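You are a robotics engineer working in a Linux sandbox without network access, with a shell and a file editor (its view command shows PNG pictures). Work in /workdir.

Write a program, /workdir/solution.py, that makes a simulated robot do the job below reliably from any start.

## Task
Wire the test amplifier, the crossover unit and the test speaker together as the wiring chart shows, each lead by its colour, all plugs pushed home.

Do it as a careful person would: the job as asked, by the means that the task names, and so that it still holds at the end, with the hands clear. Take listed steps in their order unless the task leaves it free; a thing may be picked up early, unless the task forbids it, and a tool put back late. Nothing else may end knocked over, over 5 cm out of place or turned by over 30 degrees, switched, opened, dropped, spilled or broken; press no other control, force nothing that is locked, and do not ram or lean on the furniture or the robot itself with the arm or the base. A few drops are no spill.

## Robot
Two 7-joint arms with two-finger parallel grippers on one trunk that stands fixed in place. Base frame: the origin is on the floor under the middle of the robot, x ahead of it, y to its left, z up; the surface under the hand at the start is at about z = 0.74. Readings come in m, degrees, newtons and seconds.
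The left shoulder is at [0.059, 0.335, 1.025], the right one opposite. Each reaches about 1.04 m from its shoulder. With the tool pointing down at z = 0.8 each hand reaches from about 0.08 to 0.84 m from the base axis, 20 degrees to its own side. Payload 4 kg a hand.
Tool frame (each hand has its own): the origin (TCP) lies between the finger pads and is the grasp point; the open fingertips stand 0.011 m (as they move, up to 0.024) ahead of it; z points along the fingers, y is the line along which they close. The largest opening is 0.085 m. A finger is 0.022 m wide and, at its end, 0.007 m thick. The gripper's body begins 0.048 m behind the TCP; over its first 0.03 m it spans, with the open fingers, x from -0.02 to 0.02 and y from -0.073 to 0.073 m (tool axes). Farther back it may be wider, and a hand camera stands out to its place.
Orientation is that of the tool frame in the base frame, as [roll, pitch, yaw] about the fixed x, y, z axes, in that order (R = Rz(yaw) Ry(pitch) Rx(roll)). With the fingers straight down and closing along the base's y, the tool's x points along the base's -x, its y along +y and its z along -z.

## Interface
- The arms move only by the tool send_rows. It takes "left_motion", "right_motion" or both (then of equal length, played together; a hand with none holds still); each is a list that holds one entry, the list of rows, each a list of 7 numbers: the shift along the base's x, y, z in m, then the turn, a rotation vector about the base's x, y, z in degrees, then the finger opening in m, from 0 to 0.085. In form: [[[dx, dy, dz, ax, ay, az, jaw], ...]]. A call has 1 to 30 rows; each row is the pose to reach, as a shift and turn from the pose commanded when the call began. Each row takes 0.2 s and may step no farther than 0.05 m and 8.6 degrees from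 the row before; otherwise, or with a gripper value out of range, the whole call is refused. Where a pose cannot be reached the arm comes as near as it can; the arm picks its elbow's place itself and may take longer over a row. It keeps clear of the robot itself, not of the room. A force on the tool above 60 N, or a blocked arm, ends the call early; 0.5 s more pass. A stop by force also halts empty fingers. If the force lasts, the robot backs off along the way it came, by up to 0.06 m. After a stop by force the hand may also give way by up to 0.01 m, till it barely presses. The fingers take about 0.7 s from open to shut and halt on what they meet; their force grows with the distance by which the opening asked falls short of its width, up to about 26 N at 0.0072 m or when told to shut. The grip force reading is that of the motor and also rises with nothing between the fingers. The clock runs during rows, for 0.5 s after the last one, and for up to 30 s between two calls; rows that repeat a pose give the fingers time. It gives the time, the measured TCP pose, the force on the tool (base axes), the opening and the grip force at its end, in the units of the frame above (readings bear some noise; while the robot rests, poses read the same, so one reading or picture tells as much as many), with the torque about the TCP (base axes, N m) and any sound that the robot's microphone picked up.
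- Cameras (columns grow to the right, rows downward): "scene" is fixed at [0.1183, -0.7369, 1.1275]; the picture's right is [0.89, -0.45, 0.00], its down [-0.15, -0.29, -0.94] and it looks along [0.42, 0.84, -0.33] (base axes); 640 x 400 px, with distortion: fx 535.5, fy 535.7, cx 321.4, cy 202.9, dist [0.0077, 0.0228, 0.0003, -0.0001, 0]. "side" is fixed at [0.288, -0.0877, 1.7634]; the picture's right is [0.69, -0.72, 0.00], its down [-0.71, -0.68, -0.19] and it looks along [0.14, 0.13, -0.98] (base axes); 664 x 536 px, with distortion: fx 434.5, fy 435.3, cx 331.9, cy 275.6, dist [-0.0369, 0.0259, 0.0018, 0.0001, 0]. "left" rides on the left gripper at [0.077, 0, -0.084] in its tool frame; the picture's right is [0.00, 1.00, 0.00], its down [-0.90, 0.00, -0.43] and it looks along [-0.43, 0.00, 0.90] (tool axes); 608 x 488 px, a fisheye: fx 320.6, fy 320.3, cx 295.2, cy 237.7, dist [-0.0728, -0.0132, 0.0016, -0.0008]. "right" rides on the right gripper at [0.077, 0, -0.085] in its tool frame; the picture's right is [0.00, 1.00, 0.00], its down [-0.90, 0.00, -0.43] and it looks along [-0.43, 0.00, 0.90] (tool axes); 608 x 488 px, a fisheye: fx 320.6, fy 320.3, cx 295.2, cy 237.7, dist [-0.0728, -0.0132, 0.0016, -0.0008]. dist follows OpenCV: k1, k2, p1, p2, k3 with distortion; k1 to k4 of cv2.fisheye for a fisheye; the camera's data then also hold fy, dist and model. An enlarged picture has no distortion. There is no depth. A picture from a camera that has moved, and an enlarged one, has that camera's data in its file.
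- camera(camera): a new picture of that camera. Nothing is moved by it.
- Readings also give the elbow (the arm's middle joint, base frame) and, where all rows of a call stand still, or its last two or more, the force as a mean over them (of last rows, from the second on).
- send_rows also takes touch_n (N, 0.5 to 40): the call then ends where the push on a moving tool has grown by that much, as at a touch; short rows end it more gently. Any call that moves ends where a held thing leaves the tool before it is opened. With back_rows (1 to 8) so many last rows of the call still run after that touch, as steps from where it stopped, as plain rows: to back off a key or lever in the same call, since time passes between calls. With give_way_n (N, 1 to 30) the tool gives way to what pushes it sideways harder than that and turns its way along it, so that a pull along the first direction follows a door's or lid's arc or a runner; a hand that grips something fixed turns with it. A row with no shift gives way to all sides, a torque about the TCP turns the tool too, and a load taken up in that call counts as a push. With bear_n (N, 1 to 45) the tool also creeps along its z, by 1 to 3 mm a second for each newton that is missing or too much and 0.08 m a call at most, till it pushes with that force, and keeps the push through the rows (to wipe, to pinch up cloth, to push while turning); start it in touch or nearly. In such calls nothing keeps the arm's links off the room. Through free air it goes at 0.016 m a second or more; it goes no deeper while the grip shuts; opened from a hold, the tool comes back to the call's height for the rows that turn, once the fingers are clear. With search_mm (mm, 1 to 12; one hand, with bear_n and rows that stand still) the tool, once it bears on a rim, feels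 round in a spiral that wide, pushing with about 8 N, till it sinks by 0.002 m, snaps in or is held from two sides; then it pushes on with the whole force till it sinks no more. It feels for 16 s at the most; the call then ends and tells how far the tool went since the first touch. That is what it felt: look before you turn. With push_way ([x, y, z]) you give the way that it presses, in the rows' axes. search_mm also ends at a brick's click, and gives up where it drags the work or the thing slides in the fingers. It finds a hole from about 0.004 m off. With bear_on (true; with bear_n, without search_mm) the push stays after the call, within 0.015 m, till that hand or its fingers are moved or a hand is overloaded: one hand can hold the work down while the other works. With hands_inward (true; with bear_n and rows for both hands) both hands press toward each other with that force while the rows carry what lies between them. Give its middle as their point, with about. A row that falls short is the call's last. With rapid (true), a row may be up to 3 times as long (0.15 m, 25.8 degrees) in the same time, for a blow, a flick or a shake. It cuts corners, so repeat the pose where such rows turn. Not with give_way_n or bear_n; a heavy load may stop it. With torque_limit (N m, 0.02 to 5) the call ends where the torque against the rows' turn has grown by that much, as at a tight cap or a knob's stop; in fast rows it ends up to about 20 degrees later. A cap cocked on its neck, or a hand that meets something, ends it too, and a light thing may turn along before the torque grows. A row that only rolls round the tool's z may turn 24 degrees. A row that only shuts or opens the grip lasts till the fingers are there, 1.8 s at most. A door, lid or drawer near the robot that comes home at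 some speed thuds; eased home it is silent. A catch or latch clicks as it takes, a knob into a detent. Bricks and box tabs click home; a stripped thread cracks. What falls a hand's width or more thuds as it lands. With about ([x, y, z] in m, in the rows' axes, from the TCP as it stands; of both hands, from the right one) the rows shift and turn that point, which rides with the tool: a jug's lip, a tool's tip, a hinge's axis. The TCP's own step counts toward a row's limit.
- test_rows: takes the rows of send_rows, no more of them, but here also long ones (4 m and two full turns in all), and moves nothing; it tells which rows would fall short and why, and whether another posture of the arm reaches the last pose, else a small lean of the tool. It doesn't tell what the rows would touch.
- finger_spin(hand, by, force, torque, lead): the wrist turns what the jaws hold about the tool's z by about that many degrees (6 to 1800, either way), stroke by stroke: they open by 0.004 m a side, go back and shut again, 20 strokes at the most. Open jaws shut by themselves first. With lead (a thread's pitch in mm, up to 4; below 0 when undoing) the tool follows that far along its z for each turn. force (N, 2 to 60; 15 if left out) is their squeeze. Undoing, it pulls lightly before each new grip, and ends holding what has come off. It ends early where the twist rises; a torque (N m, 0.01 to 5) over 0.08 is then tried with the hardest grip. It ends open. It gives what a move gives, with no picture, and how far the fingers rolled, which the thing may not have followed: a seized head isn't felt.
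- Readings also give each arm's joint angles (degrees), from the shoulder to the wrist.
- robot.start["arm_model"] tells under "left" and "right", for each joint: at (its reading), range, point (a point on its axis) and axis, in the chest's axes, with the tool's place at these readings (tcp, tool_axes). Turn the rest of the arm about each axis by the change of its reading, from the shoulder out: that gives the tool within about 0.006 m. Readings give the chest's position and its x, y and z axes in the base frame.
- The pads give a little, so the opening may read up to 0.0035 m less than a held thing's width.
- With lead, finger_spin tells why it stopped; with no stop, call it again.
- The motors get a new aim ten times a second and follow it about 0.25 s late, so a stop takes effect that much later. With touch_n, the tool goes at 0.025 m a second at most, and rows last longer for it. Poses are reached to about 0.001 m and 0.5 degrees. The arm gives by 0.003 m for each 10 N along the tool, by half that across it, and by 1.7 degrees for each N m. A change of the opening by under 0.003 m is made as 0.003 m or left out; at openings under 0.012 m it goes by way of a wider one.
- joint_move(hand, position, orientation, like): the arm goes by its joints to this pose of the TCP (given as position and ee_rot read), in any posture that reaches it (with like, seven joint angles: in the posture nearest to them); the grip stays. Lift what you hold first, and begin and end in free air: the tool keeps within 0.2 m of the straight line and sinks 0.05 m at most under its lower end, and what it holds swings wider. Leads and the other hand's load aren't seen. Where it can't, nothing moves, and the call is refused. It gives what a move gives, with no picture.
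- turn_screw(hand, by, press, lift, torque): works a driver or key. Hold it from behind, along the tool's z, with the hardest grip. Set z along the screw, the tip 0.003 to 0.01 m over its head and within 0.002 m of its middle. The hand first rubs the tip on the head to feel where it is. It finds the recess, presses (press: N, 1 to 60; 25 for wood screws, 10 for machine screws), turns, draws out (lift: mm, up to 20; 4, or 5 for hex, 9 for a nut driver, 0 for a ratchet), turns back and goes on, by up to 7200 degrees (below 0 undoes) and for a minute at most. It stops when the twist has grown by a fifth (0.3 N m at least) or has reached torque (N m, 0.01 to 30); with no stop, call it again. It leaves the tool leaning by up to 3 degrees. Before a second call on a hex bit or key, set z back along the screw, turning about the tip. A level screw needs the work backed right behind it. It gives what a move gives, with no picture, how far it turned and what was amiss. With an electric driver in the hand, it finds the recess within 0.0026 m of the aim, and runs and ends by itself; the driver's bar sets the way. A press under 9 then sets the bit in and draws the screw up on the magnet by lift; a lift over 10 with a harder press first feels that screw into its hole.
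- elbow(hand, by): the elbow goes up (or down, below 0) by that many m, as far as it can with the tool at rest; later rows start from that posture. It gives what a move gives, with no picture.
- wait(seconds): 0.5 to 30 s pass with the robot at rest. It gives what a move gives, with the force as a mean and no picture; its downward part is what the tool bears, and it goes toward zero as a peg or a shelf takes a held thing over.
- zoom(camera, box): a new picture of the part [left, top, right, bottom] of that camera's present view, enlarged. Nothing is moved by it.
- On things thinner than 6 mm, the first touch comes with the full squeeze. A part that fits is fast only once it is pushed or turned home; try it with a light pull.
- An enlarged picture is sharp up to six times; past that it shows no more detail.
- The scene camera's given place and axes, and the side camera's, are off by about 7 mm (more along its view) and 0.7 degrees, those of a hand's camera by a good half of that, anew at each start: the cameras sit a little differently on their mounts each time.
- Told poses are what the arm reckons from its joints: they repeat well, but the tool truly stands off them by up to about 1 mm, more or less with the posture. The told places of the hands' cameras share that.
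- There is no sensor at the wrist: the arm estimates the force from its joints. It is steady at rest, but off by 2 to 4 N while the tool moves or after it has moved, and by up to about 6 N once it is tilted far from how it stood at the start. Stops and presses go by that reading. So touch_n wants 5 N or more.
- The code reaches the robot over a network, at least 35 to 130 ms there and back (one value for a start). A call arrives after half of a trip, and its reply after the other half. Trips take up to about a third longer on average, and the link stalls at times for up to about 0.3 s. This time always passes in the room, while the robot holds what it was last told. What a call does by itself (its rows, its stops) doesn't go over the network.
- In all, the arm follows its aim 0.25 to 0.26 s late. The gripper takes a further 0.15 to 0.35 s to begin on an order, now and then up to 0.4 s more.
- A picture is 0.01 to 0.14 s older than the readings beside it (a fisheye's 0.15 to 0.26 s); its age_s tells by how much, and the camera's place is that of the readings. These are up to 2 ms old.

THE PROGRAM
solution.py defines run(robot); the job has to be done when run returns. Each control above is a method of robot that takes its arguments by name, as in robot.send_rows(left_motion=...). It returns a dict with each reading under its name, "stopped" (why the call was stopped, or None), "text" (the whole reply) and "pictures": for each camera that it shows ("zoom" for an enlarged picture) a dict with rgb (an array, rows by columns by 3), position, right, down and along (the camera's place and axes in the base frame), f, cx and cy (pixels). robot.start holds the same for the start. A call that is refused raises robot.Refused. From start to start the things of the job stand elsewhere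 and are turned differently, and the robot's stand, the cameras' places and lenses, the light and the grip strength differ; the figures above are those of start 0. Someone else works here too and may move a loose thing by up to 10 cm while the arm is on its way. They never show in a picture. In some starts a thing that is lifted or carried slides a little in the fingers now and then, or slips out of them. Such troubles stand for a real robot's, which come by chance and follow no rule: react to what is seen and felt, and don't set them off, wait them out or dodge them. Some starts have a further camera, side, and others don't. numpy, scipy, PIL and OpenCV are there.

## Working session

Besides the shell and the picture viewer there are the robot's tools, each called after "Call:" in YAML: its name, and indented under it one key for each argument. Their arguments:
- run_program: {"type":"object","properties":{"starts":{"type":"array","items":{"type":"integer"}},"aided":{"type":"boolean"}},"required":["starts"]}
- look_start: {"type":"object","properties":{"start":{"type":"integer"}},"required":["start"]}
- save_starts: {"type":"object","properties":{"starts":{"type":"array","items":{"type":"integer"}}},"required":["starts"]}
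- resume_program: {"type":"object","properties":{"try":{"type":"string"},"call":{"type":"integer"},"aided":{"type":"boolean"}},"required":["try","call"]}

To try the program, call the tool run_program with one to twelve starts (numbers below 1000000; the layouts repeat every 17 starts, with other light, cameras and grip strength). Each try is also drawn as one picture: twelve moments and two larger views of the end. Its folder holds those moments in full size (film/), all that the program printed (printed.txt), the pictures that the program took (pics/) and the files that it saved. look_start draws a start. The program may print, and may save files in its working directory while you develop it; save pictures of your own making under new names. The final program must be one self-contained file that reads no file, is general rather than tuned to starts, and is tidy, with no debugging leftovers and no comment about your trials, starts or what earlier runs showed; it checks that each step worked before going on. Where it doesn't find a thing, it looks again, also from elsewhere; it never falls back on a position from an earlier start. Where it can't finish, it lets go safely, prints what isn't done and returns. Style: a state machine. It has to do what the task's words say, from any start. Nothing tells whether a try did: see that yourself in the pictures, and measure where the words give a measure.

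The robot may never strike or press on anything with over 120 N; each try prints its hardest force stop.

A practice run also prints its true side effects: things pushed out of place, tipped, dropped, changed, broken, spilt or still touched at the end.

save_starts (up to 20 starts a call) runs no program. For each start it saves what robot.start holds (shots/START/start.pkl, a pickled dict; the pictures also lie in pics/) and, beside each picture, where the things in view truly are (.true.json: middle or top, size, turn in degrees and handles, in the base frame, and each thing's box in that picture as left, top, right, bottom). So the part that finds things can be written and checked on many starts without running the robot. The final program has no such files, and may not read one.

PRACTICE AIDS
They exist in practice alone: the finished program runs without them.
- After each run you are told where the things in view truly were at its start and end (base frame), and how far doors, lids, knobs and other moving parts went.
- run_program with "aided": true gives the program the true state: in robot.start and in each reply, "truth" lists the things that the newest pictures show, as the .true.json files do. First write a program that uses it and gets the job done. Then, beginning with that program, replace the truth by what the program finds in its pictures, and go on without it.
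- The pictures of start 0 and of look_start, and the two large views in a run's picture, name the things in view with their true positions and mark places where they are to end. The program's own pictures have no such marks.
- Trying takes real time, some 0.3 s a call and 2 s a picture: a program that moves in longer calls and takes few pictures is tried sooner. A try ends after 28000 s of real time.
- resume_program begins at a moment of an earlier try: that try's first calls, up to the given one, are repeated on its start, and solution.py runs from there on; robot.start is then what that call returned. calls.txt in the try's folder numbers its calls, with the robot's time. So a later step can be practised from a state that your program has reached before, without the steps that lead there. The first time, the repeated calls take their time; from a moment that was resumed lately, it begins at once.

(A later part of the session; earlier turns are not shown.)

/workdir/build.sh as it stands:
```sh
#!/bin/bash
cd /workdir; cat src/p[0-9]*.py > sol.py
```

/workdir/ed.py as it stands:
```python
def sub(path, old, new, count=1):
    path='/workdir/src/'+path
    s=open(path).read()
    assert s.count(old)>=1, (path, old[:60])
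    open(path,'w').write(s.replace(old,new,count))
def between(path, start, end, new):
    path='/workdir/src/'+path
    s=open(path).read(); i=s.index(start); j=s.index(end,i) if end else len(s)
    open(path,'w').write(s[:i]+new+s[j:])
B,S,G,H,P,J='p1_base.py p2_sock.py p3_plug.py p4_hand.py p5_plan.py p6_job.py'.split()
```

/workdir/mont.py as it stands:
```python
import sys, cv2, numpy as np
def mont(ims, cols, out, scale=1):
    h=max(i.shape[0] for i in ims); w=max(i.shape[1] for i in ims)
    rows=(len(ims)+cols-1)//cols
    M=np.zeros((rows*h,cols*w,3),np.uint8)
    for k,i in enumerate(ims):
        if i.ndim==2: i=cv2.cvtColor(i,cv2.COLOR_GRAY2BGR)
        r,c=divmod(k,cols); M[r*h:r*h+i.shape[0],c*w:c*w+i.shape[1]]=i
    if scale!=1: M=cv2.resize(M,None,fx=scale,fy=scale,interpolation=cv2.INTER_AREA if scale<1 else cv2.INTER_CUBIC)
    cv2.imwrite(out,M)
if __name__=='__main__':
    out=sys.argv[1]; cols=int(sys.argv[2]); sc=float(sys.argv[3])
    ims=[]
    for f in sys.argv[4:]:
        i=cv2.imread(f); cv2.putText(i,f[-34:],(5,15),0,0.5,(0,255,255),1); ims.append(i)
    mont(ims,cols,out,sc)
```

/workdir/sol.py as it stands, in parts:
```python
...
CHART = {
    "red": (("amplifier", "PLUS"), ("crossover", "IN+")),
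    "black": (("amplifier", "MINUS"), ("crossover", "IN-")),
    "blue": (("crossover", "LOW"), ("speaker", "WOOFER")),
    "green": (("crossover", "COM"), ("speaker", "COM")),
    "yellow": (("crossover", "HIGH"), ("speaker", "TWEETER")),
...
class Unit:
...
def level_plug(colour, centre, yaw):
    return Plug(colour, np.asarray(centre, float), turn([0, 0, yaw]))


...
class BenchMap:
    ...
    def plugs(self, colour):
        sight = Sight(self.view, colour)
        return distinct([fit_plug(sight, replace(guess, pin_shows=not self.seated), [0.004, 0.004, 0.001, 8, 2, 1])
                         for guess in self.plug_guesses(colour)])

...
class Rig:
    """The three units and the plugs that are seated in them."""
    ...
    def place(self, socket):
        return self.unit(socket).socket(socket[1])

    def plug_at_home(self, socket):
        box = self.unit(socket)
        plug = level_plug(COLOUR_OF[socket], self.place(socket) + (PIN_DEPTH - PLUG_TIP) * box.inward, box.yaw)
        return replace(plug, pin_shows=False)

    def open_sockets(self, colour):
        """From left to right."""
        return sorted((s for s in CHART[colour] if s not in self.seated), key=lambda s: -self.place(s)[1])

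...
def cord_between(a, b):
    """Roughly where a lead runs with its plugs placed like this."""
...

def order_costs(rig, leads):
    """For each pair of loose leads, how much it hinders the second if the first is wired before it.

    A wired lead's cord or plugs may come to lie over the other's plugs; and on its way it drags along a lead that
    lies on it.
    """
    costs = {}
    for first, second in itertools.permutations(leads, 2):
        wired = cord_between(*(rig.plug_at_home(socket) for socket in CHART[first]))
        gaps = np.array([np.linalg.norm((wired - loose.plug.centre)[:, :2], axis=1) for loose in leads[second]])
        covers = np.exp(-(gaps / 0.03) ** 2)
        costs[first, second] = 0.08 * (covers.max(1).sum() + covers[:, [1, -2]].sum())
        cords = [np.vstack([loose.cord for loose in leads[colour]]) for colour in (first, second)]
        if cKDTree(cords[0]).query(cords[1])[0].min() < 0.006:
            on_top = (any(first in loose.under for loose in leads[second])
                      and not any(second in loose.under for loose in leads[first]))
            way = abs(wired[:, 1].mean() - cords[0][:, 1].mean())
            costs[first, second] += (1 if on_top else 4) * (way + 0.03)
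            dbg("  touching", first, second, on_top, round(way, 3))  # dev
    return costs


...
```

```bash
cd /workdir && cat > /tmp/e2.py <<'EOF'
from ed import *
sub(P, '''def order_costs(rig, leads):''', '''def hooking(rig, wired, plugs):
    """How far these plugs would have to be carried out of a wired cord's loop, with their own cord hooked under it."""
    ends = wired[[-1, 0], :2]
    loop = np.vstack([wired[:, :2], ends + [0.1, 0.0]]).astype(np.float32)
    total = 0.0
    for plug, socket in zip(sorted(plugs, key=lambda p: -p.centre[1]), rig.open_sockets(plugs[0].colour)):
        if not ends[:, 1].min() < rig.place(socket)[1] < ends[:, 1].max():
            inside = cv2.pointPolygonTest(loop, plug.centre[:2].tolist(), True)
            total += np.clip(0.5 + inside / 0.04, 0, 1) * np.linalg.norm(rig.place(socket) - plug.centre)
    return total


def order_costs(rig, leads):''')
sub(P, '''        costs[first, second] = 0.08 * (covers.max(1).sum() + covers[:, [1, -2]].sum())
''', '''        costs[first, second] = (0.08 * (covers.max(1).sum() + covers[:, [1, -2]].sum())
                                + hooking(rig, wired, [loose.plug for loose in leads[second]]))
''')
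sub(P, '''    A wired lead's cord or plugs may come to lie over the other's plugs; and on its way it drags along a lead that
    lies on it.''', '''    A wired lead may come to lie over the other's plugs or round them; and on its way it drags along a lead that
    lies on it.''')
EOF
python3 /tmp/e2.py && ./build.sh && python3 -c "
import sol, numpy as np
r=sol.Rig(); r.units={'amplifier':sol.Unit('amplifier',np.array([0.65,0.3,0.782]),0),'crossover':sol.Unit('crossover',np.array([0.65,0.05,0.782]),0),'speaker':sol.Unit('speaker',np.array([0.65,-0.22,0.782]),0)}
w=sol.cord_between(*(r.plug_at_home(s) for s in sol.CHART['green'])); print(w[:,0].min())
print(sol.hooking(r,w,[sol.level_plug('blue',[0.56,-0.15,0.747],0),sol.level_plug('blue',[0.56,-0.2,0.747],0)]))
" && cp sol.py solution.py
```

```text
0.49013447285262857
0.2184971395693774
```

Call:
run_program:
  starts: [52,55,57,58,59,60,61,62,65,66,67,53]

```text
start 52: the program ran to its end; ended at 484 s after 256 calls; force stops 0; side effects: none; picture: runs/018_start52/film.png
truly, at the start (base frame, m): black lead middle [0.372, 0.156, 0.744]; black plug middle [0.497, 0.19, 0.747], turned -82.0 degrees; black plug middle [0.495, 0.149, 0.747], turned -83.0 degrees; red lead middle [0.318, 0.279, 0.743]; red plug middle [0.441, 0.246, 0.747], turned -116.0 degrees; red plug middle [0.42, 0.203, 0.747], turned -116.0 degrees; blue lead middle [0.33, -0.229, 0.743]; blue plug middle [0.447, -0.179, 0.747], turned -78.0 degrees; blue plug middle [0.457, -0.226, 0.747], turned -78.0 degrees; green lead middle [0.402, 0.071, 0.743]; green plug middle [0.517, 0.018, 0.747], turned -124.0 degrees; green plug middle [0.488, -0.02, 0.747], turned -127.0 degrees; yellow lead middle [0.414, -0.124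, 0.743]; yellow plug middle [0.532, -0.078, 0.747], turned -80.0 degrees; yellow plug middle [0.54, -0.125, 0.747], turned -80.0 degrees; test amplifier middle [0.685, 0.245, 0.777], turned -90.0 degrees
truly, at the end (base frame, m): black lead middle [0.474, 0.142, 0.761]; black plug middle [0.599, 0.203, 0.782], turned -90.0 degrees; black plug middle [0.589, 0.074, 0.782], turned -92.0 degrees; red lead middle [0.475, 0.196, 0.762]; red plug middle [0.599, 0.257, 0.782], turned -90.0 degrees; red plug middle [0.591, 0.122, 0.782], turned -92.0 degrees; blue lead middle [0.486, -0.11, 0.767]; blue plug middle [0.587, 0.014, 0.782], turned -92.0 degrees; blue plug middle [0.599, -0.23, 0.782], turned -90.0 degrees; green lead middle [0.488, -0.146, 0.766]; green plug middle [0.585, -0.034, 0.782], turned -92.0 degrees; green plug middle [0.598, -0.285, 0.782], turned -90.0 degrees; yellow lead middle [0.471, -0.138, 0.759]; yellow plug middle [0.583, -0.082, 0.782], turned -92.0 degrees; yellow plug middle [0.599, -0.175, 0.782], turned -90.0 degrees; black thumb nut middle [0.35, -0.48, 0.748], turned 90.0 degrees
Blue lead, crossover LOW: the hand did not get to the socket.
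Blue lead, crossover LOW: the plug has to be drawn into the open.
Blue lead, crossover LOW: the plug has to be drawn into the open.
All ten plugs are home.

start 55: the program ran to its end; ended at 436 s after 232 calls; force stops 0; side effects: none; picture: runs/018_start55/film.png
truly, at the start (base frame, m): black lead middle [0.43, 0.145, 0.743]; black plug middle [0.553, 0.176, 0.747], turned -87.0 degrees; black plug middle [0.555, 0.128, 0.747], turned -87.0 degrees; red lead middle [0.466, 0.368, 0.743]; red plug middle [0.593, 0.376, 0.747], turned -97.0 degrees; red plug middle [0.587, 0.329, 0.747], turned -97.0 degrees; blue lead middle [0.439, -0.22, 0.743]; blue plug middle [0.541, -0.144, 0.747], turned -64.0 degrees; blue plug middle [0.561, -0.188, 0.747], turned -64.0 degrees; green lead middle [0.472, 0.007, 0.744]; green plug middle [0.586, 0.062, 0.747], turned -75.0 degrees; green plug middle [0.598, 0.016, 0.747], turned -74.0 degrees; yellow lead middle [0.42, -0.028, 0.743]; yellow plug middle [0.546, -0.038, 0.747], turned -101.0 degrees; yellow plug middle [0.535, -0.082, 0.747], turned -103.0 degrees; test amplifier middle [0.729, 0.296, 0.777], turned -89.0 degrees
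truly, at the end (base frame, m): black lead middle [0.527, 0.183, 0.761]; black plug middle [0.643, 0.252, 0.782], turned -88.0 degrees; black plug middle [0.649, 0.119, 0.782], turned -90.0 degrees; red lead middle [0.526, 0.232, 0.762]; red plug middle [0.642, 0.306, 0.782], turned -89.0 degrees; red plug middle [0.649, 0.167, 0.782], turned -90.0 degrees; blue lead middle [0.545, -0.075, 0.766]; blue plug middle [0.649, 0.058, 0.782], turned -89.0 degrees; blue plug middle [0.649, -0.18, 0.782], turned -90.0 degrees; green lead middle [0.547, -0.103, 0.767]; green plug middle [0.649, 0.011, 0.782], turned -89.0 degrees; green plug middle [0.649, -0.235, 0.782], turned -90.0 degrees; yellow lead middle [0.559, -0.127, 0.765]; yellow plug middle [0.649, -0.037, 0.782], turned -89.0 degrees; yellow plug middle [0.649, -0.125, 0.782], turned -90.0 degrees; black thumb nut middle [0.4, -0.43, 0.748], turned 90.0 degrees
Yellow lead, speaker TWEETER: the plug has to be drawn into the open.
All ten plugs are home.

start 57: the program ran to its end; ended at 434 s after 228 calls; force stops 0; side effects: none; picture: runs/018_start57/film.png
truly, at the start (base frame, m): black lead middle [0.412, 0.129, 0.743]; black plug middle [0.537, 0.149, 0.747], turned -92.0 degrees; black plug middle [0.535, 0.101, 0.747], turned -92.0 degrees; red lead middle [0.395, 0.258, 0.743]; red plug middle [0.508, 0.316, 0.747], turned -74.0 degrees; red plug middle [0.521, 0.27, 0.747], turned -74.0 degrees; blue lead middle [0.334, -0.26, 0.743]; blue plug middle [0.451, -0.212, 0.747], turned -79.0 degrees; blue plug middle [0.46, -0.259, 0.747], turned -79.0 degrees; green lead middle [0.382, 0.021, 0.743]; green plug middle [0.507, -0.001, 0.747], turned -111.0 degrees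; green plug middle [0.489, -0.045, 0.747], turned -111.0 degrees; yellow lead middle [0.388, -0.11, 0.743]; yellow plug middle [0.515, -0.105, 0.747], turned -99.0 degrees; yellow plug middle [0.507, -0.153, 0.747], turned -99.0 degrees; test amplifier middle [0.676, 0.25, 0.777], turned -91.0 degrees
truly, at the end (base frame, m): black lead middle [0.47, 0.138, 0.761]; black plug middle [0.589, 0.209, 0.782], turned -91.0 degrees; black plug middle [0.589, 0.066, 0.782], turned -87.0 degrees; red lead middle [0.47, 0.187, 0.762]; red plug middle [0.59, 0.263, 0.782], turned -91.0 degrees; red plug middle [0.586, 0.114, 0.782], turned -87.0 degrees; blue lead middle [0.487, -0.115, 0.766]; blue plug middle [0.592, 0.006, 0.782], turned -87.0 degrees; blue plug middle [0.599, -0.23, 0.782], turned -90.0 degrees; green lead middle [0.49, -0.166, 0.765]; green plug middle [0.594, -0.042, 0.782], turned -87.0 degrees; green plug middle [0.599, -0.285, 0.782], turned -90.0 degrees; yellow lead middle [0.477, -0.136, 0.76]; yellow plug middle [0.597, -0.09, 0.782], turned -87.0 degrees; yellow plug middle [0.6, -0.175, 0.782], turned -90.0 degrees; black thumb nut middle [0.35, -0.48, 0.748], turned 90.0 degrees
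Blue lead, crossover LOW: the plug has to be drawn into the open.
All ten plugs are home.

start 58: the program ran to its end; ended at 425 s after 232 calls; force stops 0; side effects: none; picture: runs/018_start58/film.png
truly, at the start (base frame, m): black lead middle [0.422, 0.148, 0.743]; black plug middle [0.548, 0.132, 0.747], turned -109.0 degrees; black plug middle [0.532, 0.086, 0.747], turned -109.0 degrees; red lead middle [0.423, 0.281, 0.743]; red plug middle [0.547, 0.257, 0.747], turned -112.0 degrees; red plug middle [0.529, 0.213, 0.747], turned -112.0 degrees; blue lead middle [0.422, -0.204, 0.743]; blue plug middle [0.548, -0.191, 0.747], turned -95.0 degrees; blue plug middle [0.544, -0.239, 0.747], turned -95.0 degrees; green lead middle [0.429, -0.045, 0.743]; green plug middle [0.536, 0.018, 0.747], turned -71.0 degrees; green plug middle [0.554, -0.019, 0.747], turned -72.0 degrees; yellow lead middle [0.388, -0.138, 0.745]; yellow plug middle [0.509, -0.11, 0.747], turned 106.0 degrees; yellow plug middle [0.505, -0.159, 0.748], turned 72.0 degrees; test speaker middle [0.685, -0.25, 0.786], turned -90.0 degrees
truly, at the end (base frame, m): black lead middle [0.475, 0.135, 0.762]; black plug middle [0.589, 0.206, 0.782], turned -91.0 degrees; black plug middle [0.599, 0.069, 0.782], turned -90.0 degrees; red lead middle [0.475, 0.189, 0.761]; red plug middle [0.59, 0.26, 0.782], turned -91.0 degrees; red plug middle [0.599, 0.117, 0.782], turned -90.0 degrees; blue lead middle [0.495, -0.119, 0.765]; blue plug middle [0.599, 0.009, 0.782], turned -90.0 degrees; blue plug middle [0.599, -0.229, 0.782], turned -90.0 degrees; green lead middle [0.493, -0.153, 0.766]; green plug middle [0.599, -0.039, 0.782], turned -90.0 degrees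; green plug middle [0.599, -0.284, 0.782], turned -91.0 degrees; yellow lead middle [0.487, -0.133, 0.762]; yellow plug middle [0.599, -0.087, 0.782], turned 90.0 degrees; yellow plug middle [0.599, -0.174, 0.782], turned 90.0 degrees; black thumb nut middle [0.35, -0.48, 0.748], turned 90.0 degrees
Red lead, crossover IN+: the plug has to be drawn into the open.
All ten plugs are home.

start 59: the program ran to its end; ended at 507 s after 273 calls; force stops 0; side effects: none; picture: runs/018_start59/film.png
truly, at the start (base frame, m): black lead middle [0.477, 0.045, 0.743]; black plug middle [0.575, 0.126, 0.747], turned -62.0 degrees; black plug middle [0.598, 0.084, 0.747], turned -62.0 degrees; red lead middle [0.439, 0.272, 0.743]; red plug middle [0.561, 0.237, 0.747], turned -117.0 degrees; red plug middle [0.54, 0.194, 0.747], turned -117.0 degrees; blue lead middle [0.427, -0.341, 0.743]; blue plug middle [0.548, -0.305, 0.747], turned -84.0 degrees; blue plug middle [0.553, -0.352, 0.747], turned -84.0 degrees; green lead middle [0.484, -0.039, 0.744]; green plug middle [0.604, 0.002, 0.747], turned -80.0 degrees; green plug middle [0.611, -0.045, 0.747], turned -85.0 degrees; yellow lead middle [0.421, -0.079, 0.744]; yellow plug middle [0.545, -0.107, 0.747], turned -110.0 degrees; yellow plug middle [0.527, -0.146, 0.747], turned -112.0 degrees; test amplifier middle [0.735, 0.195, 0.777], turned -90.0 degrees
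truly, at the end (base frame, m): black lead middle [0.529, 0.084, 0.762]; black plug middle [0.648, 0.153, 0.782], turned -90.0 degrees; black plug middle [0.649, 0.02, 0.782], turned -90.0 degrees; red lead middle [0.53, 0.14, 0.761]; red plug middle [0.648, 0.207, 0.782], turned -90.0 degrees; red plug middle [0.649, 0.068, 0.782], turned -90.0 degrees; blue lead middle [0.544, -0.173, 0.772]; blue plug middle [0.649, -0.04, 0.782], turned -90.0 degrees; blue plug middle [0.641, -0.288, 0.782], turned -89.0 degrees; green lead middle [0.544, -0.205, 0.769]; green plug middle [0.649, -0.088, 0.782], turned -90.0 degrees; green plug middle [0.638, -0.342, 0.782], turned -90.0 degrees; yellow lead middle [0.549, -0.226, 0.766]; yellow plug middle [0.649, -0.136, 0.782], turned -90.0 degrees; yellow plug middle [0.64, -0.233, 0.782], turned -89.0 degrees; spike box middle [0.465, 0.51, 0.748], turned -6.0 degrees
Green lead, speaker COM: the plug has to be drawn into the open.
Green lead, speaker COM: no snap was heard.
Blue lead, speaker WOOFER: neither the plug nor the socket is seen.
Red lead, crossover IN+: the plug has to be drawn into the open.
Green lead, speaker COM: the plug needs another push.
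Green lead, speaker COM: no snap was heard.
Blue lead, speaker WOOFER: neither the plug nor the socket is seen.
All ten plugs are home.

start 60: the program ran to its end; ended at 413 s after 213 calls; force stops 0; side effects: none; picture: runs/018_start60/film.png
truly, at the start (base frame, m): black lead middle [0.36, 0.167, 0.743]; black plug middle [0.486, 0.154, 0.747], turned -107.0 degrees; black plug middle [0.472, 0.108, 0.747], turned -107.0 degrees; red lead middle [0.416, 0.343, 0.743]; red plug middle [0.538, 0.311, 0.747], turned -116.0 degrees; red plug middle [0.518, 0.267, 0.747], turned -116.0 degrees; blue lead middle [0.429, -0.34, 0.743]; blue plug middle [0.535, -0.27, 0.747], turned -68.0 degrees; blue plug middle [0.553, -0.314, 0.747], turned -68.0 degrees; green lead middle [0.364, 0.038, 0.743]; green plug middle [0.493, 0.039, 0.747], turned -97.0 degrees; green plug middle [0.48, 0.002, 0.747], turned -97.0 degrees; yellow lead middle [0.38, -0.046, 0.743]; yellow plug middle [0.493, -0.096, 0.747], turned -123.0 degrees; yellow plug middle [0.47, -0.138, 0.747], turned -129.0 degrees; test amplifier middle [0.685, 0.245, 0.777], turned -90.0 degrees
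truly, at the end (base frame, m): black lead middle [0.479, 0.138, 0.761]; black plug middle [0.598, 0.203, 0.782], turned -90.0 degrees; black plug middle [0.598, 0.069, 0.782], turned -90.0 degrees; red lead middle [0.479, 0.186, 0.762]; red plug middle [0.598, 0.257, 0.782], turned -90.0 degrees; red plug middle [0.598, 0.117, 0.782], turned -90.0 degrees; blue lead middle [0.491, -0.11, 0.765]; blue plug middle [0.599, 0.009, 0.782], turned -90.0 degrees; blue plug middle [0.599, -0.23, 0.782], turned -90.0 degrees; green lead middle [0.493, -0.162, 0.766]; green plug middle [0.599, -0.039, 0.782], turned -90.0 degrees; green plug middle [0.599, -0.285, 0.782], turned -90.0 degrees; yellow lead middle [0.478, -0.129, 0.759]; yellow plug middle [0.599, -0.087, 0.782], turned -90.0 degrees; yellow plug middle [0.599, -0.175, 0.782], turned -90.0 degrees; black thumb nut middle [0.35, -0.48, 0.748], turned 90.0 degrees
All ten plugs are home.

start 61: the program ran to its end; ended at 533 s after 271 calls; force stops 0; side effects: none; picture: runs/018_start61/film.png
truly, at the start (base frame, m): black lead middle [0.393, 0.235, 0.743]; black plug middle [0.519, 0.246, 0.747], turned -97.0 degrees; black plug middle [0.513, 0.198, 0.747], turned -97.0 degrees; red lead middle [0.387, 0.306, 0.743]; red plug middle [0.507, 0.346, 0.747], turned -81.0 degrees; red plug middle [0.515, 0.298, 0.747], turned -81.0 degrees; blue lead middle [0.402, -0.125, 0.743]; blue plug middle [0.522, -0.16, 0.747], turned -121.0 degrees; blue plug middle [0.503, -0.203, 0.747], turned -118.0 degrees; green lead middle [0.401, 0.063, 0.743]; green plug middle [0.513, 0.124, 0.747], turned -73.0 degrees; green plug middle [0.527, 0.078, 0.747], turned -73.0 degrees; yellow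 lead middle [0.434, -0.033, 0.743]; yellow plug middle [0.559, -0.022, 0.747], turned -96.0 degrees; yellow plug middle [0.555, -0.069, 0.747], turned -99.0 degrees; test amplifier middle [0.685, 0.345, 0.777], turned -90.0 degrees
truly, at the end (base frame, m): black lead middle [0.479, 0.241, 0.761]; black plug middle [0.598, 0.303, 0.782], turned -90.0 degrees; black plug middle [0.599, 0.169, 0.782], turned -90.0 degrees; red lead middle [0.479, 0.286, 0.762]; red plug middle [0.598, 0.357, 0.782], turned -90.0 degrees; red plug middle [0.599, 0.217, 0.782], turned -90.0 degrees; blue lead middle [0.491, -0.01, 0.765]; blue plug middle [0.599, 0.109, 0.782], turned -90.0 degrees; blue plug middle [0.599, -0.13, 0.782], turned -90.0 degrees; green lead middle [0.493, -0.062, 0.765]; green plug middle [0.599, 0.061, 0.782], turned -90.0 degrees; green plug middle [0.599, -0.185, 0.782], turned -90.0 degrees; yellow lead middle [0.478, -0.036, 0.759]; yellow plug middle [0.599, 0.013, 0.782], turned -90.0 degrees; yellow plug middle [0.599, -0.075, 0.782], turned -90.0 degrees; black thumb nut middle [0.35, -0.38, 0.748], turned 90.0 degrees
Blue lead, crossover LOW: the plug has to be drawn into the open.
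Blue lead, crossover LOW: the fingers met something.
Blue lead, crossover LOW: the plug has to be drawn into the open.
Blue lead, crossover LOW: the plug has to be drawn into the open.
All ten plugs are home.

start 62: the program ran to its end; ended at 475 s after 232 calls; force stops 0; side effects: none; picture: runs/018_start62/film.png
truly, at the start (base frame, m): black lead middle [0.49, 0.206, 0.746]; black plug middle [0.617, 0.231, 0.747], turned -86.0 degrees; black plug middle [0.608, 0.212, 0.747], turned -79.0 degrees; red lead middle [0.447, 0.361, 0.743]; red plug middle [0.574, 0.353, 0.747], turned -104.0 degrees; red plug middle [0.562, 0.307, 0.747], turned -104.0 degrees; blue lead middle [0.438, -0.127, 0.743]; blue plug middle [0.556, -0.081, 0.747], turned -80.0 degrees; blue plug middle [0.565, -0.128, 0.747], turned -80.0 degrees; green lead middle [0.502, 0.177, 0.744]; green plug middle [0.622, 0.138, 0.747], turned -120.0 degrees; green plug middle [0.601, 0.098, 0.747], turned -119.0 degrees; yellow lead middle [0.465, 0.008, 0.743]; yellow plug middle [0.59, 0.024, 0.747], turned -93.0 degrees; yellow plug middle [0.587, -0.024, 0.747], turned -93.0 degrees; horn driver middle [0.59, -0.63, 0.801], turned -90.0 degrees
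truly, at the end (base frame, m): black lead middle [0.645, 0.156, 0.778]; black plug middle [0.675, 0.301, 0.782], turned -89.0 degrees; black plug middle [0.699, 0.168, 0.782], turned -90.0 degrees; red lead middle [0.569, 0.276, 0.762]; red plug middle [0.675, 0.355, 0.782], turned -90.0 degrees; red plug middle [0.699, 0.216, 0.782], turned -90.0 degrees; blue lead middle [0.591, -0.012, 0.765]; blue plug middle [0.699, 0.108, 0.782], turned -90.0 degrees; blue plug middle [0.699, -0.129, 0.782], turned -90.0 degrees; green lead middle [0.593, -0.055, 0.766]; green plug middle [0.699, 0.061, 0.782], turned -90.0 degrees; green plug middle [0.699, -0.184, 0.782], turned -90.0 degrees; yellow lead middle [0.578, -0.037, 0.76]; yellow plug middle [0.699, 0.012, 0.782], turned -90.0 degrees; yellow plug middle [0.699, -0.074, 0.782], turned -90.0 degrees; black thumb nut middle [0.45, -0.38, 0.748], turned 90.0 degrees
Black lead, crossover IN-: the plug has to be drawn into the open.
All ten plugs are home.

start 65: the program ran to its end; ended at 440 s after 233 calls; force stops 0; side effects: none; picture: runs/018_start65/film.png
truly, at the start (base frame, m): black lead middle [0.528, 0.09, 0.743]; black plug middle [0.653, 0.11, 0.747], turned -92.0 degrees; black plug middle [0.651, 0.062, 0.747], turned -92.0 degrees; red lead middle [0.421, 0.147, 0.743]; red plug middle [0.533, 0.205, 0.747], turned -74.0 degrees; red plug middle [0.547, 0.158, 0.747], turned -74.0 degrees; blue lead middle [0.456, -0.291, 0.743]; blue plug middle [0.582, -0.292, 0.747], turned -101.0 degrees; blue plug middle [0.573, -0.339, 0.747], turned -101.0 degrees; green lead middle [0.488, -0.128, 0.743]; green plug middle [0.588, -0.048, 0.747], turned -63.0 degrees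; green plug middle [0.608, -0.093, 0.747], turned -62.0 degrees; yellow lead middle [0.472, -0.209, 0.743]; yellow plug middle [0.587, -0.168, 0.747], turned -79.0 degrees; yellow plug middle [0.6, -0.202, 0.747], turned -79.0 degrees; test amplifier middle [0.785, 0.195, 0.777], turned -90.0 degrees
truly, at the end (base frame, m): black lead middle [0.579, 0.087, 0.761]; black plug middle [0.698, 0.153, 0.782], turned -90.0 degrees; black plug middle [0.699, 0.019, 0.782], turned -90.0 degrees; red lead middle [0.579, 0.136, 0.762]; red plug middle [0.698, 0.207, 0.782], turned -90.0 degrees; red plug middle [0.699, 0.067, 0.782], turned -90.0 degrees; blue lead middle [0.587, -0.158, 0.766]; blue plug middle [0.699, -0.041, 0.782], turned -90.0 degrees; blue plug middle [0.689, -0.284, 0.782], turned -95.0 degrees; green lead middle [0.586, -0.208, 0.765]; green plug middle [0.699, -0.089, 0.782], turned -90.0 degrees; green plug middle [0.684, -0.339, 0.782], turned -95.0 degrees; yellow lead middle [0.575, -0.179, 0.759]; yellow plug middle [0.699, -0.137, 0.782], turned -90.0 degrees; yellow plug middle [0.693, -0.229, 0.782], turned -95.0 degrees; spike box middle [0.515, 0.51, 0.748], turned -6.0 degrees
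Blue lead, crossover LOW: the plug has to be drawn into the open.
All ten plugs are home.

start 66: the program ran to its end; ended at 511 s after 266 calls; force stops 0; side effects: none; picture: runs/018_start66/film.png
truly, at the start (base frame, m): black lead middle [0.476, 0.255, 0.743]; black plug middle [0.596, 0.296, 0.747], turned -82.0 degrees; black plug middle [0.603, 0.248, 0.747], turned -82.0 degrees; red lead middle [0.453, 0.347, 0.743]; red plug middle [0.556, 0.42, 0.747], turned -66.0 degrees; red plug middle [0.576, 0.377, 0.747], turned -66.0 degrees; blue lead middle [0.442, -0.069, 0.745]; blue plug middle [0.562, -0.123, 0.747], turned -122.0 degrees; blue plug middle [0.522, -0.162, 0.747], turned -122.0 degrees; green lead middle [0.473, 0.055, 0.743]; green plug middle [0.587, 0.111, 0.747], turned -75.0 degrees; green plug middle [0.599, 0.065, 0.747], turned -75.0 degrees; yellow lead middle [0.443, -0.105, 0.744]; yellow plug middle [0.532, -0.016, 0.747], turned -59.0 degrees; yellow plug middle [0.559, -0.056, 0.747], turned -54.0 degrees; test speaker middle [0.722, -0.159, 0.786], turned -97.0 degrees
truly, at the end (base frame, m): black lead middle [0.53, 0.235, 0.762]; black plug middle [0.649, 0.303, 0.782], turned -90.0 degrees; black plug middle [0.649, 0.17, 0.782], turned -90.0 degrees; red lead middle [0.53, 0.286, 0.762]; red plug middle [0.649, 0.357, 0.782], turned -90.0 degrees; red plug middle [0.649, 0.218, 0.782], turned -90.0 degrees; blue lead middle [0.537, -0.006, 0.763]; blue plug middle [0.649, 0.11, 0.782], turned -90.0 degrees; blue plug middle [0.639, -0.129, 0.782], turned -98.0 degrees; green lead middle [0.54, -0.047, 0.77]; green plug middle [0.648, 0.061, 0.782], turned -90.0 degrees; green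 plug middle [0.632, -0.184, 0.782], turned -97.0 degrees; yellow lead middle [0.527, -0.027, 0.759]; yellow plug middle [0.649, 0.013, 0.782], turned -90.0 degrees; yellow plug middle [0.645, -0.075, 0.782], turned -97.0 degrees; black thumb nut middle [0.4, -0.38, 0.748], turned 90.0 degrees
Blue lead, crossover LOW: the fingers met something.
Blue lead, crossover LOW: the plug has to be drawn into the open.
Blue lead, crossover LOW: the plug has to be drawn into the open.
All ten plugs are home.

start 67: the program ran to its end; ended at 469 s after 254 calls; force stops 0; side effects: none; picture: runs/018_start67/film.png
truly, at the start (base frame, m): black lead middle [0.459, 0.041, 0.743]; black plug middle [0.582, 0.07, 0.747], turned -88.0 degrees; black plug middle [0.584, 0.022, 0.747], turned -88.0 degrees; red lead middle [0.44, 0.239, 0.743]; red plug middle [0.566, 0.232, 0.747], turned -104.0 degrees; red plug middle [0.555, 0.185, 0.747], turned -104.0 degrees; blue lead middle [0.386, -0.219, 0.744]; blue plug middle [0.501, -0.247, 0.747], turned -119.0 degrees; blue plug middle [0.503, -0.277, 0.747], turned -107.0 degrees; green lead middle [0.44, -0.066, 0.743]; green plug middle [0.566, -0.054, 0.747], turned -95.0 degrees; green plug middle [0.562, -0.101, 0.747], turned -95.0 degrees; yellow lead middle [0.476, -0.24, 0.743]; yellow plug middle [0.597, -0.201, 0.747], turned -83.0 degrees; yellow plug middle [0.602, -0.249, 0.747], turned -83.0 degrees; test amplifier middle [0.717, 0.201, 0.777], turned -86.0 degrees
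truly, at the end (base frame, m): black lead middle [0.518, 0.084, 0.761]; black plug middle [0.633, 0.153, 0.782], turned -86.0 degrees; black plug middle [0.641, 0.022, 0.782], turned -90.0 degrees; red lead middle [0.516, 0.131, 0.762]; red plug middle [0.63, 0.208, 0.782], turned -86.0 degrees; red plug middle [0.641, 0.07, 0.782], turned -90.0 degrees; blue lead middle [0.538, -0.16, 0.762]; blue plug middle [0.641, -0.038, 0.782], turned -90.0 degrees; blue plug middle [0.648, -0.28, 0.782], turned -91.0 degrees; green lead middle [0.54, -0.213, 0.761]; green plug middle [0.641, -0.086, 0.782], turned -90.0 degrees; green plug middle [0.647, -0.335, 0.782], turned -91.0 degrees; yellow lead middle [0.523, -0.18, 0.762]; yellow plug middle [0.641, -0.134, 0.782], turned -90.0 degrees; yellow plug middle [0.648, -0.225, 0.782], turned -91.0 degrees; spike box middle [0.465, 0.51, 0.748], turned -6.0 degrees
Blue lead, crossover LOW: the plug has to be drawn into the open.
Yellow lead, speaker TWEETER: the plug has to be drawn into the open.
Yellow lead, crossover HIGH: the plug has to be drawn into the open.
All ten plugs are home.

start 53: the program ran to its end; ended at 649 s after 334 calls; force stops 0; side effects: none; picture: runs/018_start53/film.png
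truly, at the start (base frame, m): black lead middle [0.44, 0.206, 0.744]; black plug middle [0.552, 0.249, 0.747], turned -87.0 degrees; black plug middle [0.571, 0.206, 0.747], turned -78.0 degrees; red lead middle [0.46, 0.384, 0.743]; red plug middle [0.586, 0.37, 0.747], turned -107.0 degrees; red plug middle [0.572, 0.325, 0.747], turned -107.0 degrees; blue lead middle [0.479, -0.124, 0.745]; blue plug middle [0.594, -0.176, 0.747], turned -125.0 degrees; blue plug middle [0.566, -0.215, 0.747], turned -124.0 degrees; green lead middle [0.471, 0.147, 0.744]; green plug middle [0.596, 0.134, 0.747], turned -111.0 degrees; green plug middle [0.582, 0.083, 0.747], turned -106.0 degrees; yellow lead middle [0.456, -0.117, 0.744]; yellow plug middle [0.557, -0.044, 0.747], turned -67.0 degrees; yellow plug middle [0.58, -0.083, 0.747], turned -68.0 degrees; test amplifier middle [0.735, 0.295, 0.777], turned -90.0 degrees
truly, at the end (base frame, m): black lead middle [0.52, 0.19, 0.762]; black plug middle [0.648, 0.253, 0.782], turned -90.0 degrees; black plug middle [0.63, 0.119, 0.782], turned -90.0 degrees; red lead middle [0.52, 0.242, 0.762]; red plug middle [0.648, 0.307, 0.782], turned -90.0 degrees; red plug middle [0.63, 0.167, 0.782], turned -90.0 degrees; blue lead middle [0.536, -0.059, 0.762]; blue plug middle [0.637, -0.188, 0.782], turned -92.0 degrees; blue plug middle [0.63, 0.059, 0.782], turned -90.0 degrees; green lead middle [0.532, -0.101, 0.767]; green plug middle [0.63, 0.011, 0.782], turned -90.0 degrees; green plug middle [0.635, -0.243, 0.782], turned -92.0 degrees; yellow lead middle [0.514, -0.095, 0.76]; yellow plug middle [0.631, -0.037, 0.782], turned -90.0 degrees; yellow plug middle [0.638, -0.133, 0.782], turned -91.0 degrees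; black thumb nut middle [0.4, -0.43, 0.748], turned 90.0 degrees
Blue lead, crossover LOW: the plug has to be drawn into the open.
Blue lead, crossover LOW: the fingers met something.
Blue lead, crossover LOW: the plug has to be drawn into the open.
Blue lead, crossover LOW: the fingers met something.
Blue lead, crossover LOW: the plug has to be drawn into the open.
Blue lead, crossover LOW: the plug has to be drawn into the open.
Blue lead, crossover LOW: the hand did not get to the socket.
Blue lead, speaker WOOFER: the plug has turned in the fingers.
All ten plugs are home.
```

```bash
cd /workdir && python3 summ.py runs/018_start59; grep -n "STATE push ('speaker', 'COM')" runs/018_start59/log.txt; awk "/STATE take_aim \('speaker', 'COM'\)/{f=1} f{print; n++} n>48{exit}" runs/018_start59/log.txt | cut -c1-200; ls runs/018_start59/
```

```text
===== runs/018_start59 t 507.4 All ten plugs are home.

   
    x HIGH R(0.542,-0.107,-20);    s TWEETER R(0.577,-0.213,-29);    x LOW R(0.546,-0.306,6);    s WOOFER R(0.534,-0.312,-66);
   s COM: R(0.608,-0.046,25) q0.87 X-0.016,0.001 m5 TOW 19.16 -0.018 !the plug has to be drawn into the open;

   s COM: R(0.562,-0.109,11) q0.94 m6 HI-2/24 c1.91 NOSNAP27.83 !no snap was heard; VLOW(-1.7,0.99,-1.7) VHIGH(-1.7,0.89,-1.7) VWOOFER(99,0.32,99.0) !neither the plug nor the socket is seen;
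    x COM L(0.550,-0.031,66);
   x IN-: L(0.593,0.081,29) q0.95 m8 lo-2/30 c0.0 <stopped in row 5 (left hand): it sank and bears ag> ok16.07
    a MINUS L(0.568,0.123,30);
   a PLUS: L(0.557,0.238,-27) q0.96 m10 HI-2/30 c2.32 ok19.0

   x IN+: L(0.603,0.145,-14) q0.88 X-0.022,-0.007 m11 TOW 4.32 -0.075 !the plug has to be drawn into the open;

   x IN+: R(0.525,0.083,-54) q0.96 m12 lo-2/30 c0.11 ok20.86 VWOOFER(-2.3,1.0,-3.0) VCOM(1.8,0.92,-1.2) !the plug needs another push; NOSNAP27.39 !no snap was heard; VWOOFER(99,0.36,99.0) !neither the plug nor the socket is seen; VWOOFER(-2.2,1.0,-2.7) VTWEETER(3.0,0.91,0.3)

251:STATE push ('speaker', 'COM')
524:STATE push ('speaker', 'COM')
STATE take_aim ('speaker', 'COM')
  held [ 1.02 -0.87 -0.65] 1.3 0.4 3 0.91
  hole [ 0.02  0.79 -0.43] 0.64
STATE enter ('speaker', 'COM')
   go right [ 0.5947 -0.3368  0.8068] 10.1 -2.9 0.0 err [-0.6  0.3  0.8] F [-2.  -0.4  0.6] w 0.014 t 229.2  
  miss [-0.   -0.06 -0.97]
   go right [ 0.5947 -0.3368  0.8063] 10.1 -2.9 0.0 err [-0.5  0.6 -0.1] F [-1.5 -0.4  0.3] w 0.014 t 230.2  
  miss [-0.01 -0.37  0.43]
   go right [ 0.6067 -0.3371  0.8063] 10.1 -2.9 0.0 err [-2.7  0.3  0.2] F [-5.4 -0.7  2.8] w 0.014 t 232.2  
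  depth 6.27
STATE push ('speaker', 'COM')
   go right [ 0.6231 -0.3377  0.8066] 10.1 -2.9 0.0 err [-11.1   1.   -1.5] F [-21.5   1.1   4.9] w 0.014 t 234.1  
  depth 13.6
   go right [ 0.6288 -0.3378  0.8071] 10.1 -2.9 0.0 err [-11.5   0.1  -2.7] F [-22.5  -0.3   4.4] w 0.014 t 235.3  
  depth 18.79
   go right [ 0.6339 -0.338   0.8075] 10.1 -2.9 0.0 err [-7.9 -0.8 -2.5] F [-15.3  -2.2   1.4] w 0.0136 t 236.5  
  depth 27.79
   go right [ 0.6257 -0.3388  0.805 ] 10.1 -2.9 0.0 err [-0.2 -0.1 -0.1] F [-2.5 -1.4 -1.6] w 0.014 t 237.5  
  final False 27.83 [27.78 -2.13 -1.86] [27.48 -1.33 -2.08]
  SETBACK no snap was heard
STATE release ('speaker', 'COM')
   go right [ 0.6257 -0.3388  0.805 ] 10.1 -2.9 0.024 err [0.3 0.3 0.4] F [-2.2 -1.9 -0.5] w 0.0234 t 238.7  
   go right [ 0.6231 -0.3387  0.89  ] 10.1 -2.9 0.024 err [-0.6  0.2  0.5] F [ 0.5 -0.8 -1.2] w 0.0234 t 242.7  
STATE verify ('speaker', 'COM')
   go right [ 0.6462 -0.0897  0.9139] -3.0 0.0 0.085 err [-0.7 -0.2  0.3] F [-1.4  0.2 -1. ] w 0.0851 t 245.1  
   go left [0.44   0.3073 1.02  ] 0.0 0.0 0.085 err [-0.3 -0.5 -0.4] F [-0.6  0.5 -0.6] w 0.0851 t 245.1  
  verify ('crossover', 'LOW') -1.7 0.99 -1.7
  verify ('crossover', 'HIGH') -1.7 0.89 -1.7
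   go right [ 0.6254 -0.2834  0.914 ] -3.0 0.0 0.085 err [-0.   0.2  0.4] F [-0.8 -0.5  1.7] w 0.0851 t 247.3  
   go left [0.44 0.3  1.02] 0.0 0.0 0.085 err [-0.1 -0.1 -0.6] F [-1.4  1.2 -1. ] w 0.0851 t 247.3  
  verify ('speaker', 'WOOFER') 99 0.32 99.0
  SETBACK neither the plug nor the socket is seen
STATE relocate ('speaker', 'WOOFER')
   go right [ 0.5779 -0.3038  0.9624] 10.0 0.0 0.085 err [0.4 0.1 0.5] F [ 0.2 -0.1 -0.3] w 0.0851 t 249.3  
   go left [0.44 0.3  1.02] 0.0 0.0 0.085 err [-0.1 -0.1 -0.6] F [-0.9  0.7 -0.8] w 0.0851 t 249.3  
  relocate Unit(name='speaker', middle=array([ 0.6382164 , -0.30477305,  0.78201444]), yaw=np.float64(-1.5266427290432674)) Unit(name='speaker', middle=array([ 0.64452595, -0.30675886,  0.78162437]), 
STATE choose ('speaker', 'WOOFER')
   go left [0.596  0.12   0.9498] -15.0 0.0 0.085 err [-0.4 -0.2 -0.6] F [ 1.4  1.8 -0.7] w 0.0851 t 253.1  
   go right [ 0.5957 -0.2202  0.951 ] -15.0 0.0 0.085 err [0.1 0.3 0.2] F [-0.1 -1.5 -0.2] w 0.0851 t 253.1  
  order ('black', 'red') 0.005
  move 0.173 red [0.555 0.237 0.747] -27 0.93 ('amplifier', 'PLUS')
  move 0.229 red [0.533 0.194 0.747] -27 0.93 ('crossover', 'IN+')
  move 0.6 black [0.569 0.122 0.747] 29 0.99 ('amplifier', 'MINUS')
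  move 0.0 black [0.592 0.08  0.747] 29 0.98 ('crossover', 'IN-')
  move -0.2 green [ 0.55  -0.033  0.747] 67 0.95 ('crossover', 'COM')
STATE inspect ('crossover', 'COM')
   go left [ 0.6226 -0.0406  0.9114] 0.0 0.0 0.085 err [-0.4 -0.2 -0.4] F [1.3 1.2 1. ] w 0.0851 t 256.6  
   go right [ 0.44   -0.4407  1.02  ] 0.0 0.0 0.085 err [-1.   0.1  0. ] F [0.6 1.8 0. ] w 0.0851 t 256.6  
  top left [ 0.5499 -0.0306  0.7461] 65.9 0.1 1.0
calls.txt
film
film.png
log.txt
map01.png
map02.png
map03.png
map04.png
map05.png
map06.png
map07.png
map08.png
map09.png
map10.png
map11.png
map12.png
pics
printed.txt
solution.py
```

```bash
cd /workdir && sed -n 505,560p runs/018_start59/log.txt | cut -c1-200; cd runs/018_start59/pics; ls | grep zoom.png | tr '\n' ' '
```

```text
STATE choose ('crossover', 'IN+')
STATE verify ('crossover', 'IN+')
   go right [ 0.6458 -0.0369  0.9139] -3.0 0.0 0.085 err [-0.5  0.   0.3] F [-2.5  0.1  0.2] w 0.0851 t 465.1  
   go left [0.44   0.4153 1.02  ] 0.0 0.0 0.085 err [ 0.2  0.4 -0.4] F [0.2 2.2 0.5] w 0.0851 t 465.1  
  verify ('crossover', 'IN+') -0.3 0.95 -2.7
  verify ('crossover', 'IN-') 0.1 0.98 -2.3
  verify ('crossover', 'LOW') 0.2 1.0 -2.1
  verify ('crossover', 'COM') -0.2 1.0 -2.4
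  verify ('crossover', 'HIGH') 0.2 0.94 -2.2
   go right [ 0.6321 -0.2851  0.914 ] -3.0 0.0 0.085 err [-0.1  0.2  0.5] F [-1.7  0.8  0.8] w 0.0851 t 468.1  
   go left [0.44 0.3  1.02] 0.0 0.0 0.085 err [ 0.1 -0.3 -0.2] F [1.7 0.4 0.3] w 0.0851 t 468.1  
  verify ('speaker', 'WOOFER') -2.3 1.0 -3.0
  verify ('speaker', 'COM') 1.8 0.92 -1.2
  SETBACK the plug needs another push
STATE reseat ('speaker', 'COM')
   go right [ 0.6199 -0.3409  0.8401] 12.0 -2.7 0.026 err [-0.2  0.5  0.1] F [ 0.  -0.8  0.1] w 0.0262 t 470.6  
   go right [ 0.6199 -0.3409  0.8251] 12.0 -2.7 0.026 err [0.2 1.2 0. ] F [-2.3  0.4  0.2] w 0.0262 t 471.3  
   go right [ 0.6199 -0.3409  0.8001] 12.0 -2.7 0.026 err [-0.5  0.3 -0.1] F [-1.   0.7  1.7] w 0.0262 t 473.1  
   go right [ 0.6199 -0.3409  0.8001] 12.0 -2.7 0.0 err [-0.5  2.   0.4] F [-2.2  2.8  1.8] w 0.014 t 474.5  
STATE push ('speaker', 'COM')
   go right [ 0.6262 -0.3409  0.8003] 12.0 -2.7 0.0 err [-6.6  2.   0.5] F [-13.2   3.1   5.5] w 0.014 t 475.9  
  depth 18.56
   go right [ 0.6314 -0.3409  0.8008] 12.0 -2.7 0.0 err [-8.6  1.1 -0.7] F [-17.    2.9   4.3] w 0.014 t 477.1  
  depth 21.6
   go right [ 0.6366 -0.3409  0.8012] 12.0 -2.7 0.0 err [-8.  -0.2 -1.4] F [-16.   -1.4   2.9] w 0.014 t 478.2  
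  depth 27.37
   go right [ 0.6283 -0.3411  0.7998] 12.0 -2.7 0.0 err [-0.  -0.  -0.2] F [-1.1 -0.9  2. ] w 0.014 t 480.0  
  final False 27.39 [27.38 -0.84 -5.18] [27.38 -0.84 -5.18]
  SETBACK no snap was heard
STATE release ('speaker', 'COM')
   go right [ 0.6283 -0.3411  0.7998] 12.0 -2.7 0.024 err [-0.2  0.1  0.7] F [-1.2 -1.1  1.4] w 0.0245 t 482.1  
   go right [ 0.6252 -0.3409  0.89  ] 12.0 -2.7 0.024 err [-0.2  0.2  0.5] F [-0.6 -1.6  0.8] w 0.0245 t 486.3  
STATE verify ('speaker', 'COM')
   go right [ 0.6458 -0.0369  0.9139] -3.0 0.0 0.085 err [-0.   0.   0.2] F [-0.4 -0.6 -0.6] w 0.0851 t 488.9  
   go left [0.44   0.4153 1.02  ] 0.0 0.0 0.085 err [ 0.1 -0.1 -0.7] F [ 0.7  0.4 -0.7] w 0.0851 t 488.9  
  verify ('crossover', 'IN+') 0.8 0.97 -2.0
  verify ('crossover', 'IN-') -0.5 0.98 -2.8
  verify ('crossover', 'LOW') 0.2 1.0 -2.5
  verify ('crossover', 'COM') -0.2 1.0 -2.7
  verify ('crossover', 'HIGH') 0.3 0.94 -2.4
   go right [ 0.6321 -0.2851  0.914 ] -3.0 0.0 0.085 err [-0.1  0.8  0.1] F [-1.7 -1.6  1. ] w 0.0851 t 491.8  
   go left [0.44 0.3  1.02] 0.0 0.0 0.085 err [ 0.   0.1 -0.1] F [ 0.3 -0.2 -0.2] w 0.0851 t 491.8  
  verify ('speaker', 'WOOFER') 99 0.36 99.0
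  SETBACK neither the plug nor the socket is seen
STATE relocate ('speaker', 'WOOFER')
   go right [ 0.5842 -0.3058  0.9624] 10.0 0.0 0.085 err [-0.2  0.2  0.6] F [ 0.9 -1.3 -1.5] w 0.0851 t 493.9  
   go left [0.44 0.3  1.02] 0.0 0.0 0.085 err [ 0.   0.  -0.1] F [ 0.3 -0.6 -0.6] w 0.0851 t 493.9  
  relocate Unit(name='speaker', middle=array([ 0.64452595, -0.30675886,  0.78201444]), yaw=np.float64(-2.5266427290432674)) Unit(name='speaker', middle=array([ 0.65109356, -0.30907131,  0.78163951]), 
STATE choose ('speaker', 'WOOFER')
STATE verify ('speaker', 'WOOFER')
   go right [ 0.6458 -0.0369  0.9139] -3.0 0.0 0.085 err [-0.3  0.2 -0.1] F [-1.6 -1.3  0.1] w 0.0851 t 498.9  
   go left [0.44   0.4153 1.02  ] 0.0 0.0 0.085 err [-0.1 -0.2 -0.1] F [ 0.3  1.1 -0.1] w 0.0851 t 498.9  
  verify ('crossover', 'IN+') 1.0 0.96 -2.0
  verify ('crossover', 'IN-') -0.7 0.98 -3.0
  verify ('crossover', 'LOW') 0.2 1.0 -2.6
  verify ('crossover', 'COM') -0.2 1.0 -2.7
019_zoom.png 022_zoom.png 029_zoom.png 043_zoom.png 046_zoom.png 053_zoom.png 067_zoom.png 070_zoom.png 077_zoom.png 090_zoom.png 094_zoom.png 100_zoom.png 112_zoom.png 129_zoom.png 132_zoom.png 138_zoom.png 150_zoom.png 152_zoom.png 160_zoom.png 163_zoom.png 169_zoom.png 182_zoom.png 185_zoom.png 191_zoom.png 208_zoom.png 211_zoom.png 217_zoom.png 230_zoom.png 233_zoom.png 239_zoom.png 250_zoom.png 265_zoom.png 269_zoom.png 274_zoom.png 284_zoom.png 286_zoom.png 299_zoom.png 301_zoom.png 305_zoom.png 307_zoom.png 309_zoom.png 
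```

```bash
cd /workdir && tail -12 runs/018_start59/log.txt | cut -c1-200; P=runs/018_start59/pics; python3 mont.py view/a.png 2 1.0 $P/138_zoom.png $P/152_zoom.png $P/286_zoom.png $P/307_zoom.png
```

```text
   go right [ 0.6383 -0.2877  0.914 ] -3.0 0.0 0.085 err [-0.3  0.3  0.8] F [-1.4  0.5 -1.6] w 0.0851 t 501.9  
   go left [0.44 0.3  1.02] 0.0 0.0 0.085 err [ 0.1 -0.1  0. ] F [ 0.8  2.3 -0.1] w 0.0851 t 501.9  
  verify ('speaker', 'WOOFER') -2.2 1.0 -2.7
  verify ('speaker', 'COM') 1.4 0.92 -1.3
  verify ('speaker', 'TWEETER') 3.0 0.91 0.3
   go left [0.6449 0.1797 0.9128] -3.0 0.0 0.085 err [-0.7 -0.3 -0.9] F [1.1 1.8 1.3] w 0.0851 t 504.7  
   go right [ 0.44 -0.3   1.02] 0.0 0.0 0.085 err [-0.4 -0.1  0.3] F [-0.5  0.2  0.3] w 0.0851 t 504.7  
  verify ('amplifier', 'PLUS') 0.3 0.94 -1.3
  verify ('amplifier', 'MINUS') -0.3 0.92 -1.6
STATE finish ('amplifier', 'MINUS')
   go left [0.44 0.3  1.02] 0.0 0.0 0.085 err [ 0.1 -0.4 -0.7] F [ 0.4  2.2 -0.6] w 0.0851 t 507.4  
   go right [ 0.44 -0.3   1.02] 0.0 0.0 0.085 err [-0.2  0.2  0.2] F [ 0.4 -0.8  0.7] w 0.0851 t 507.4  
```

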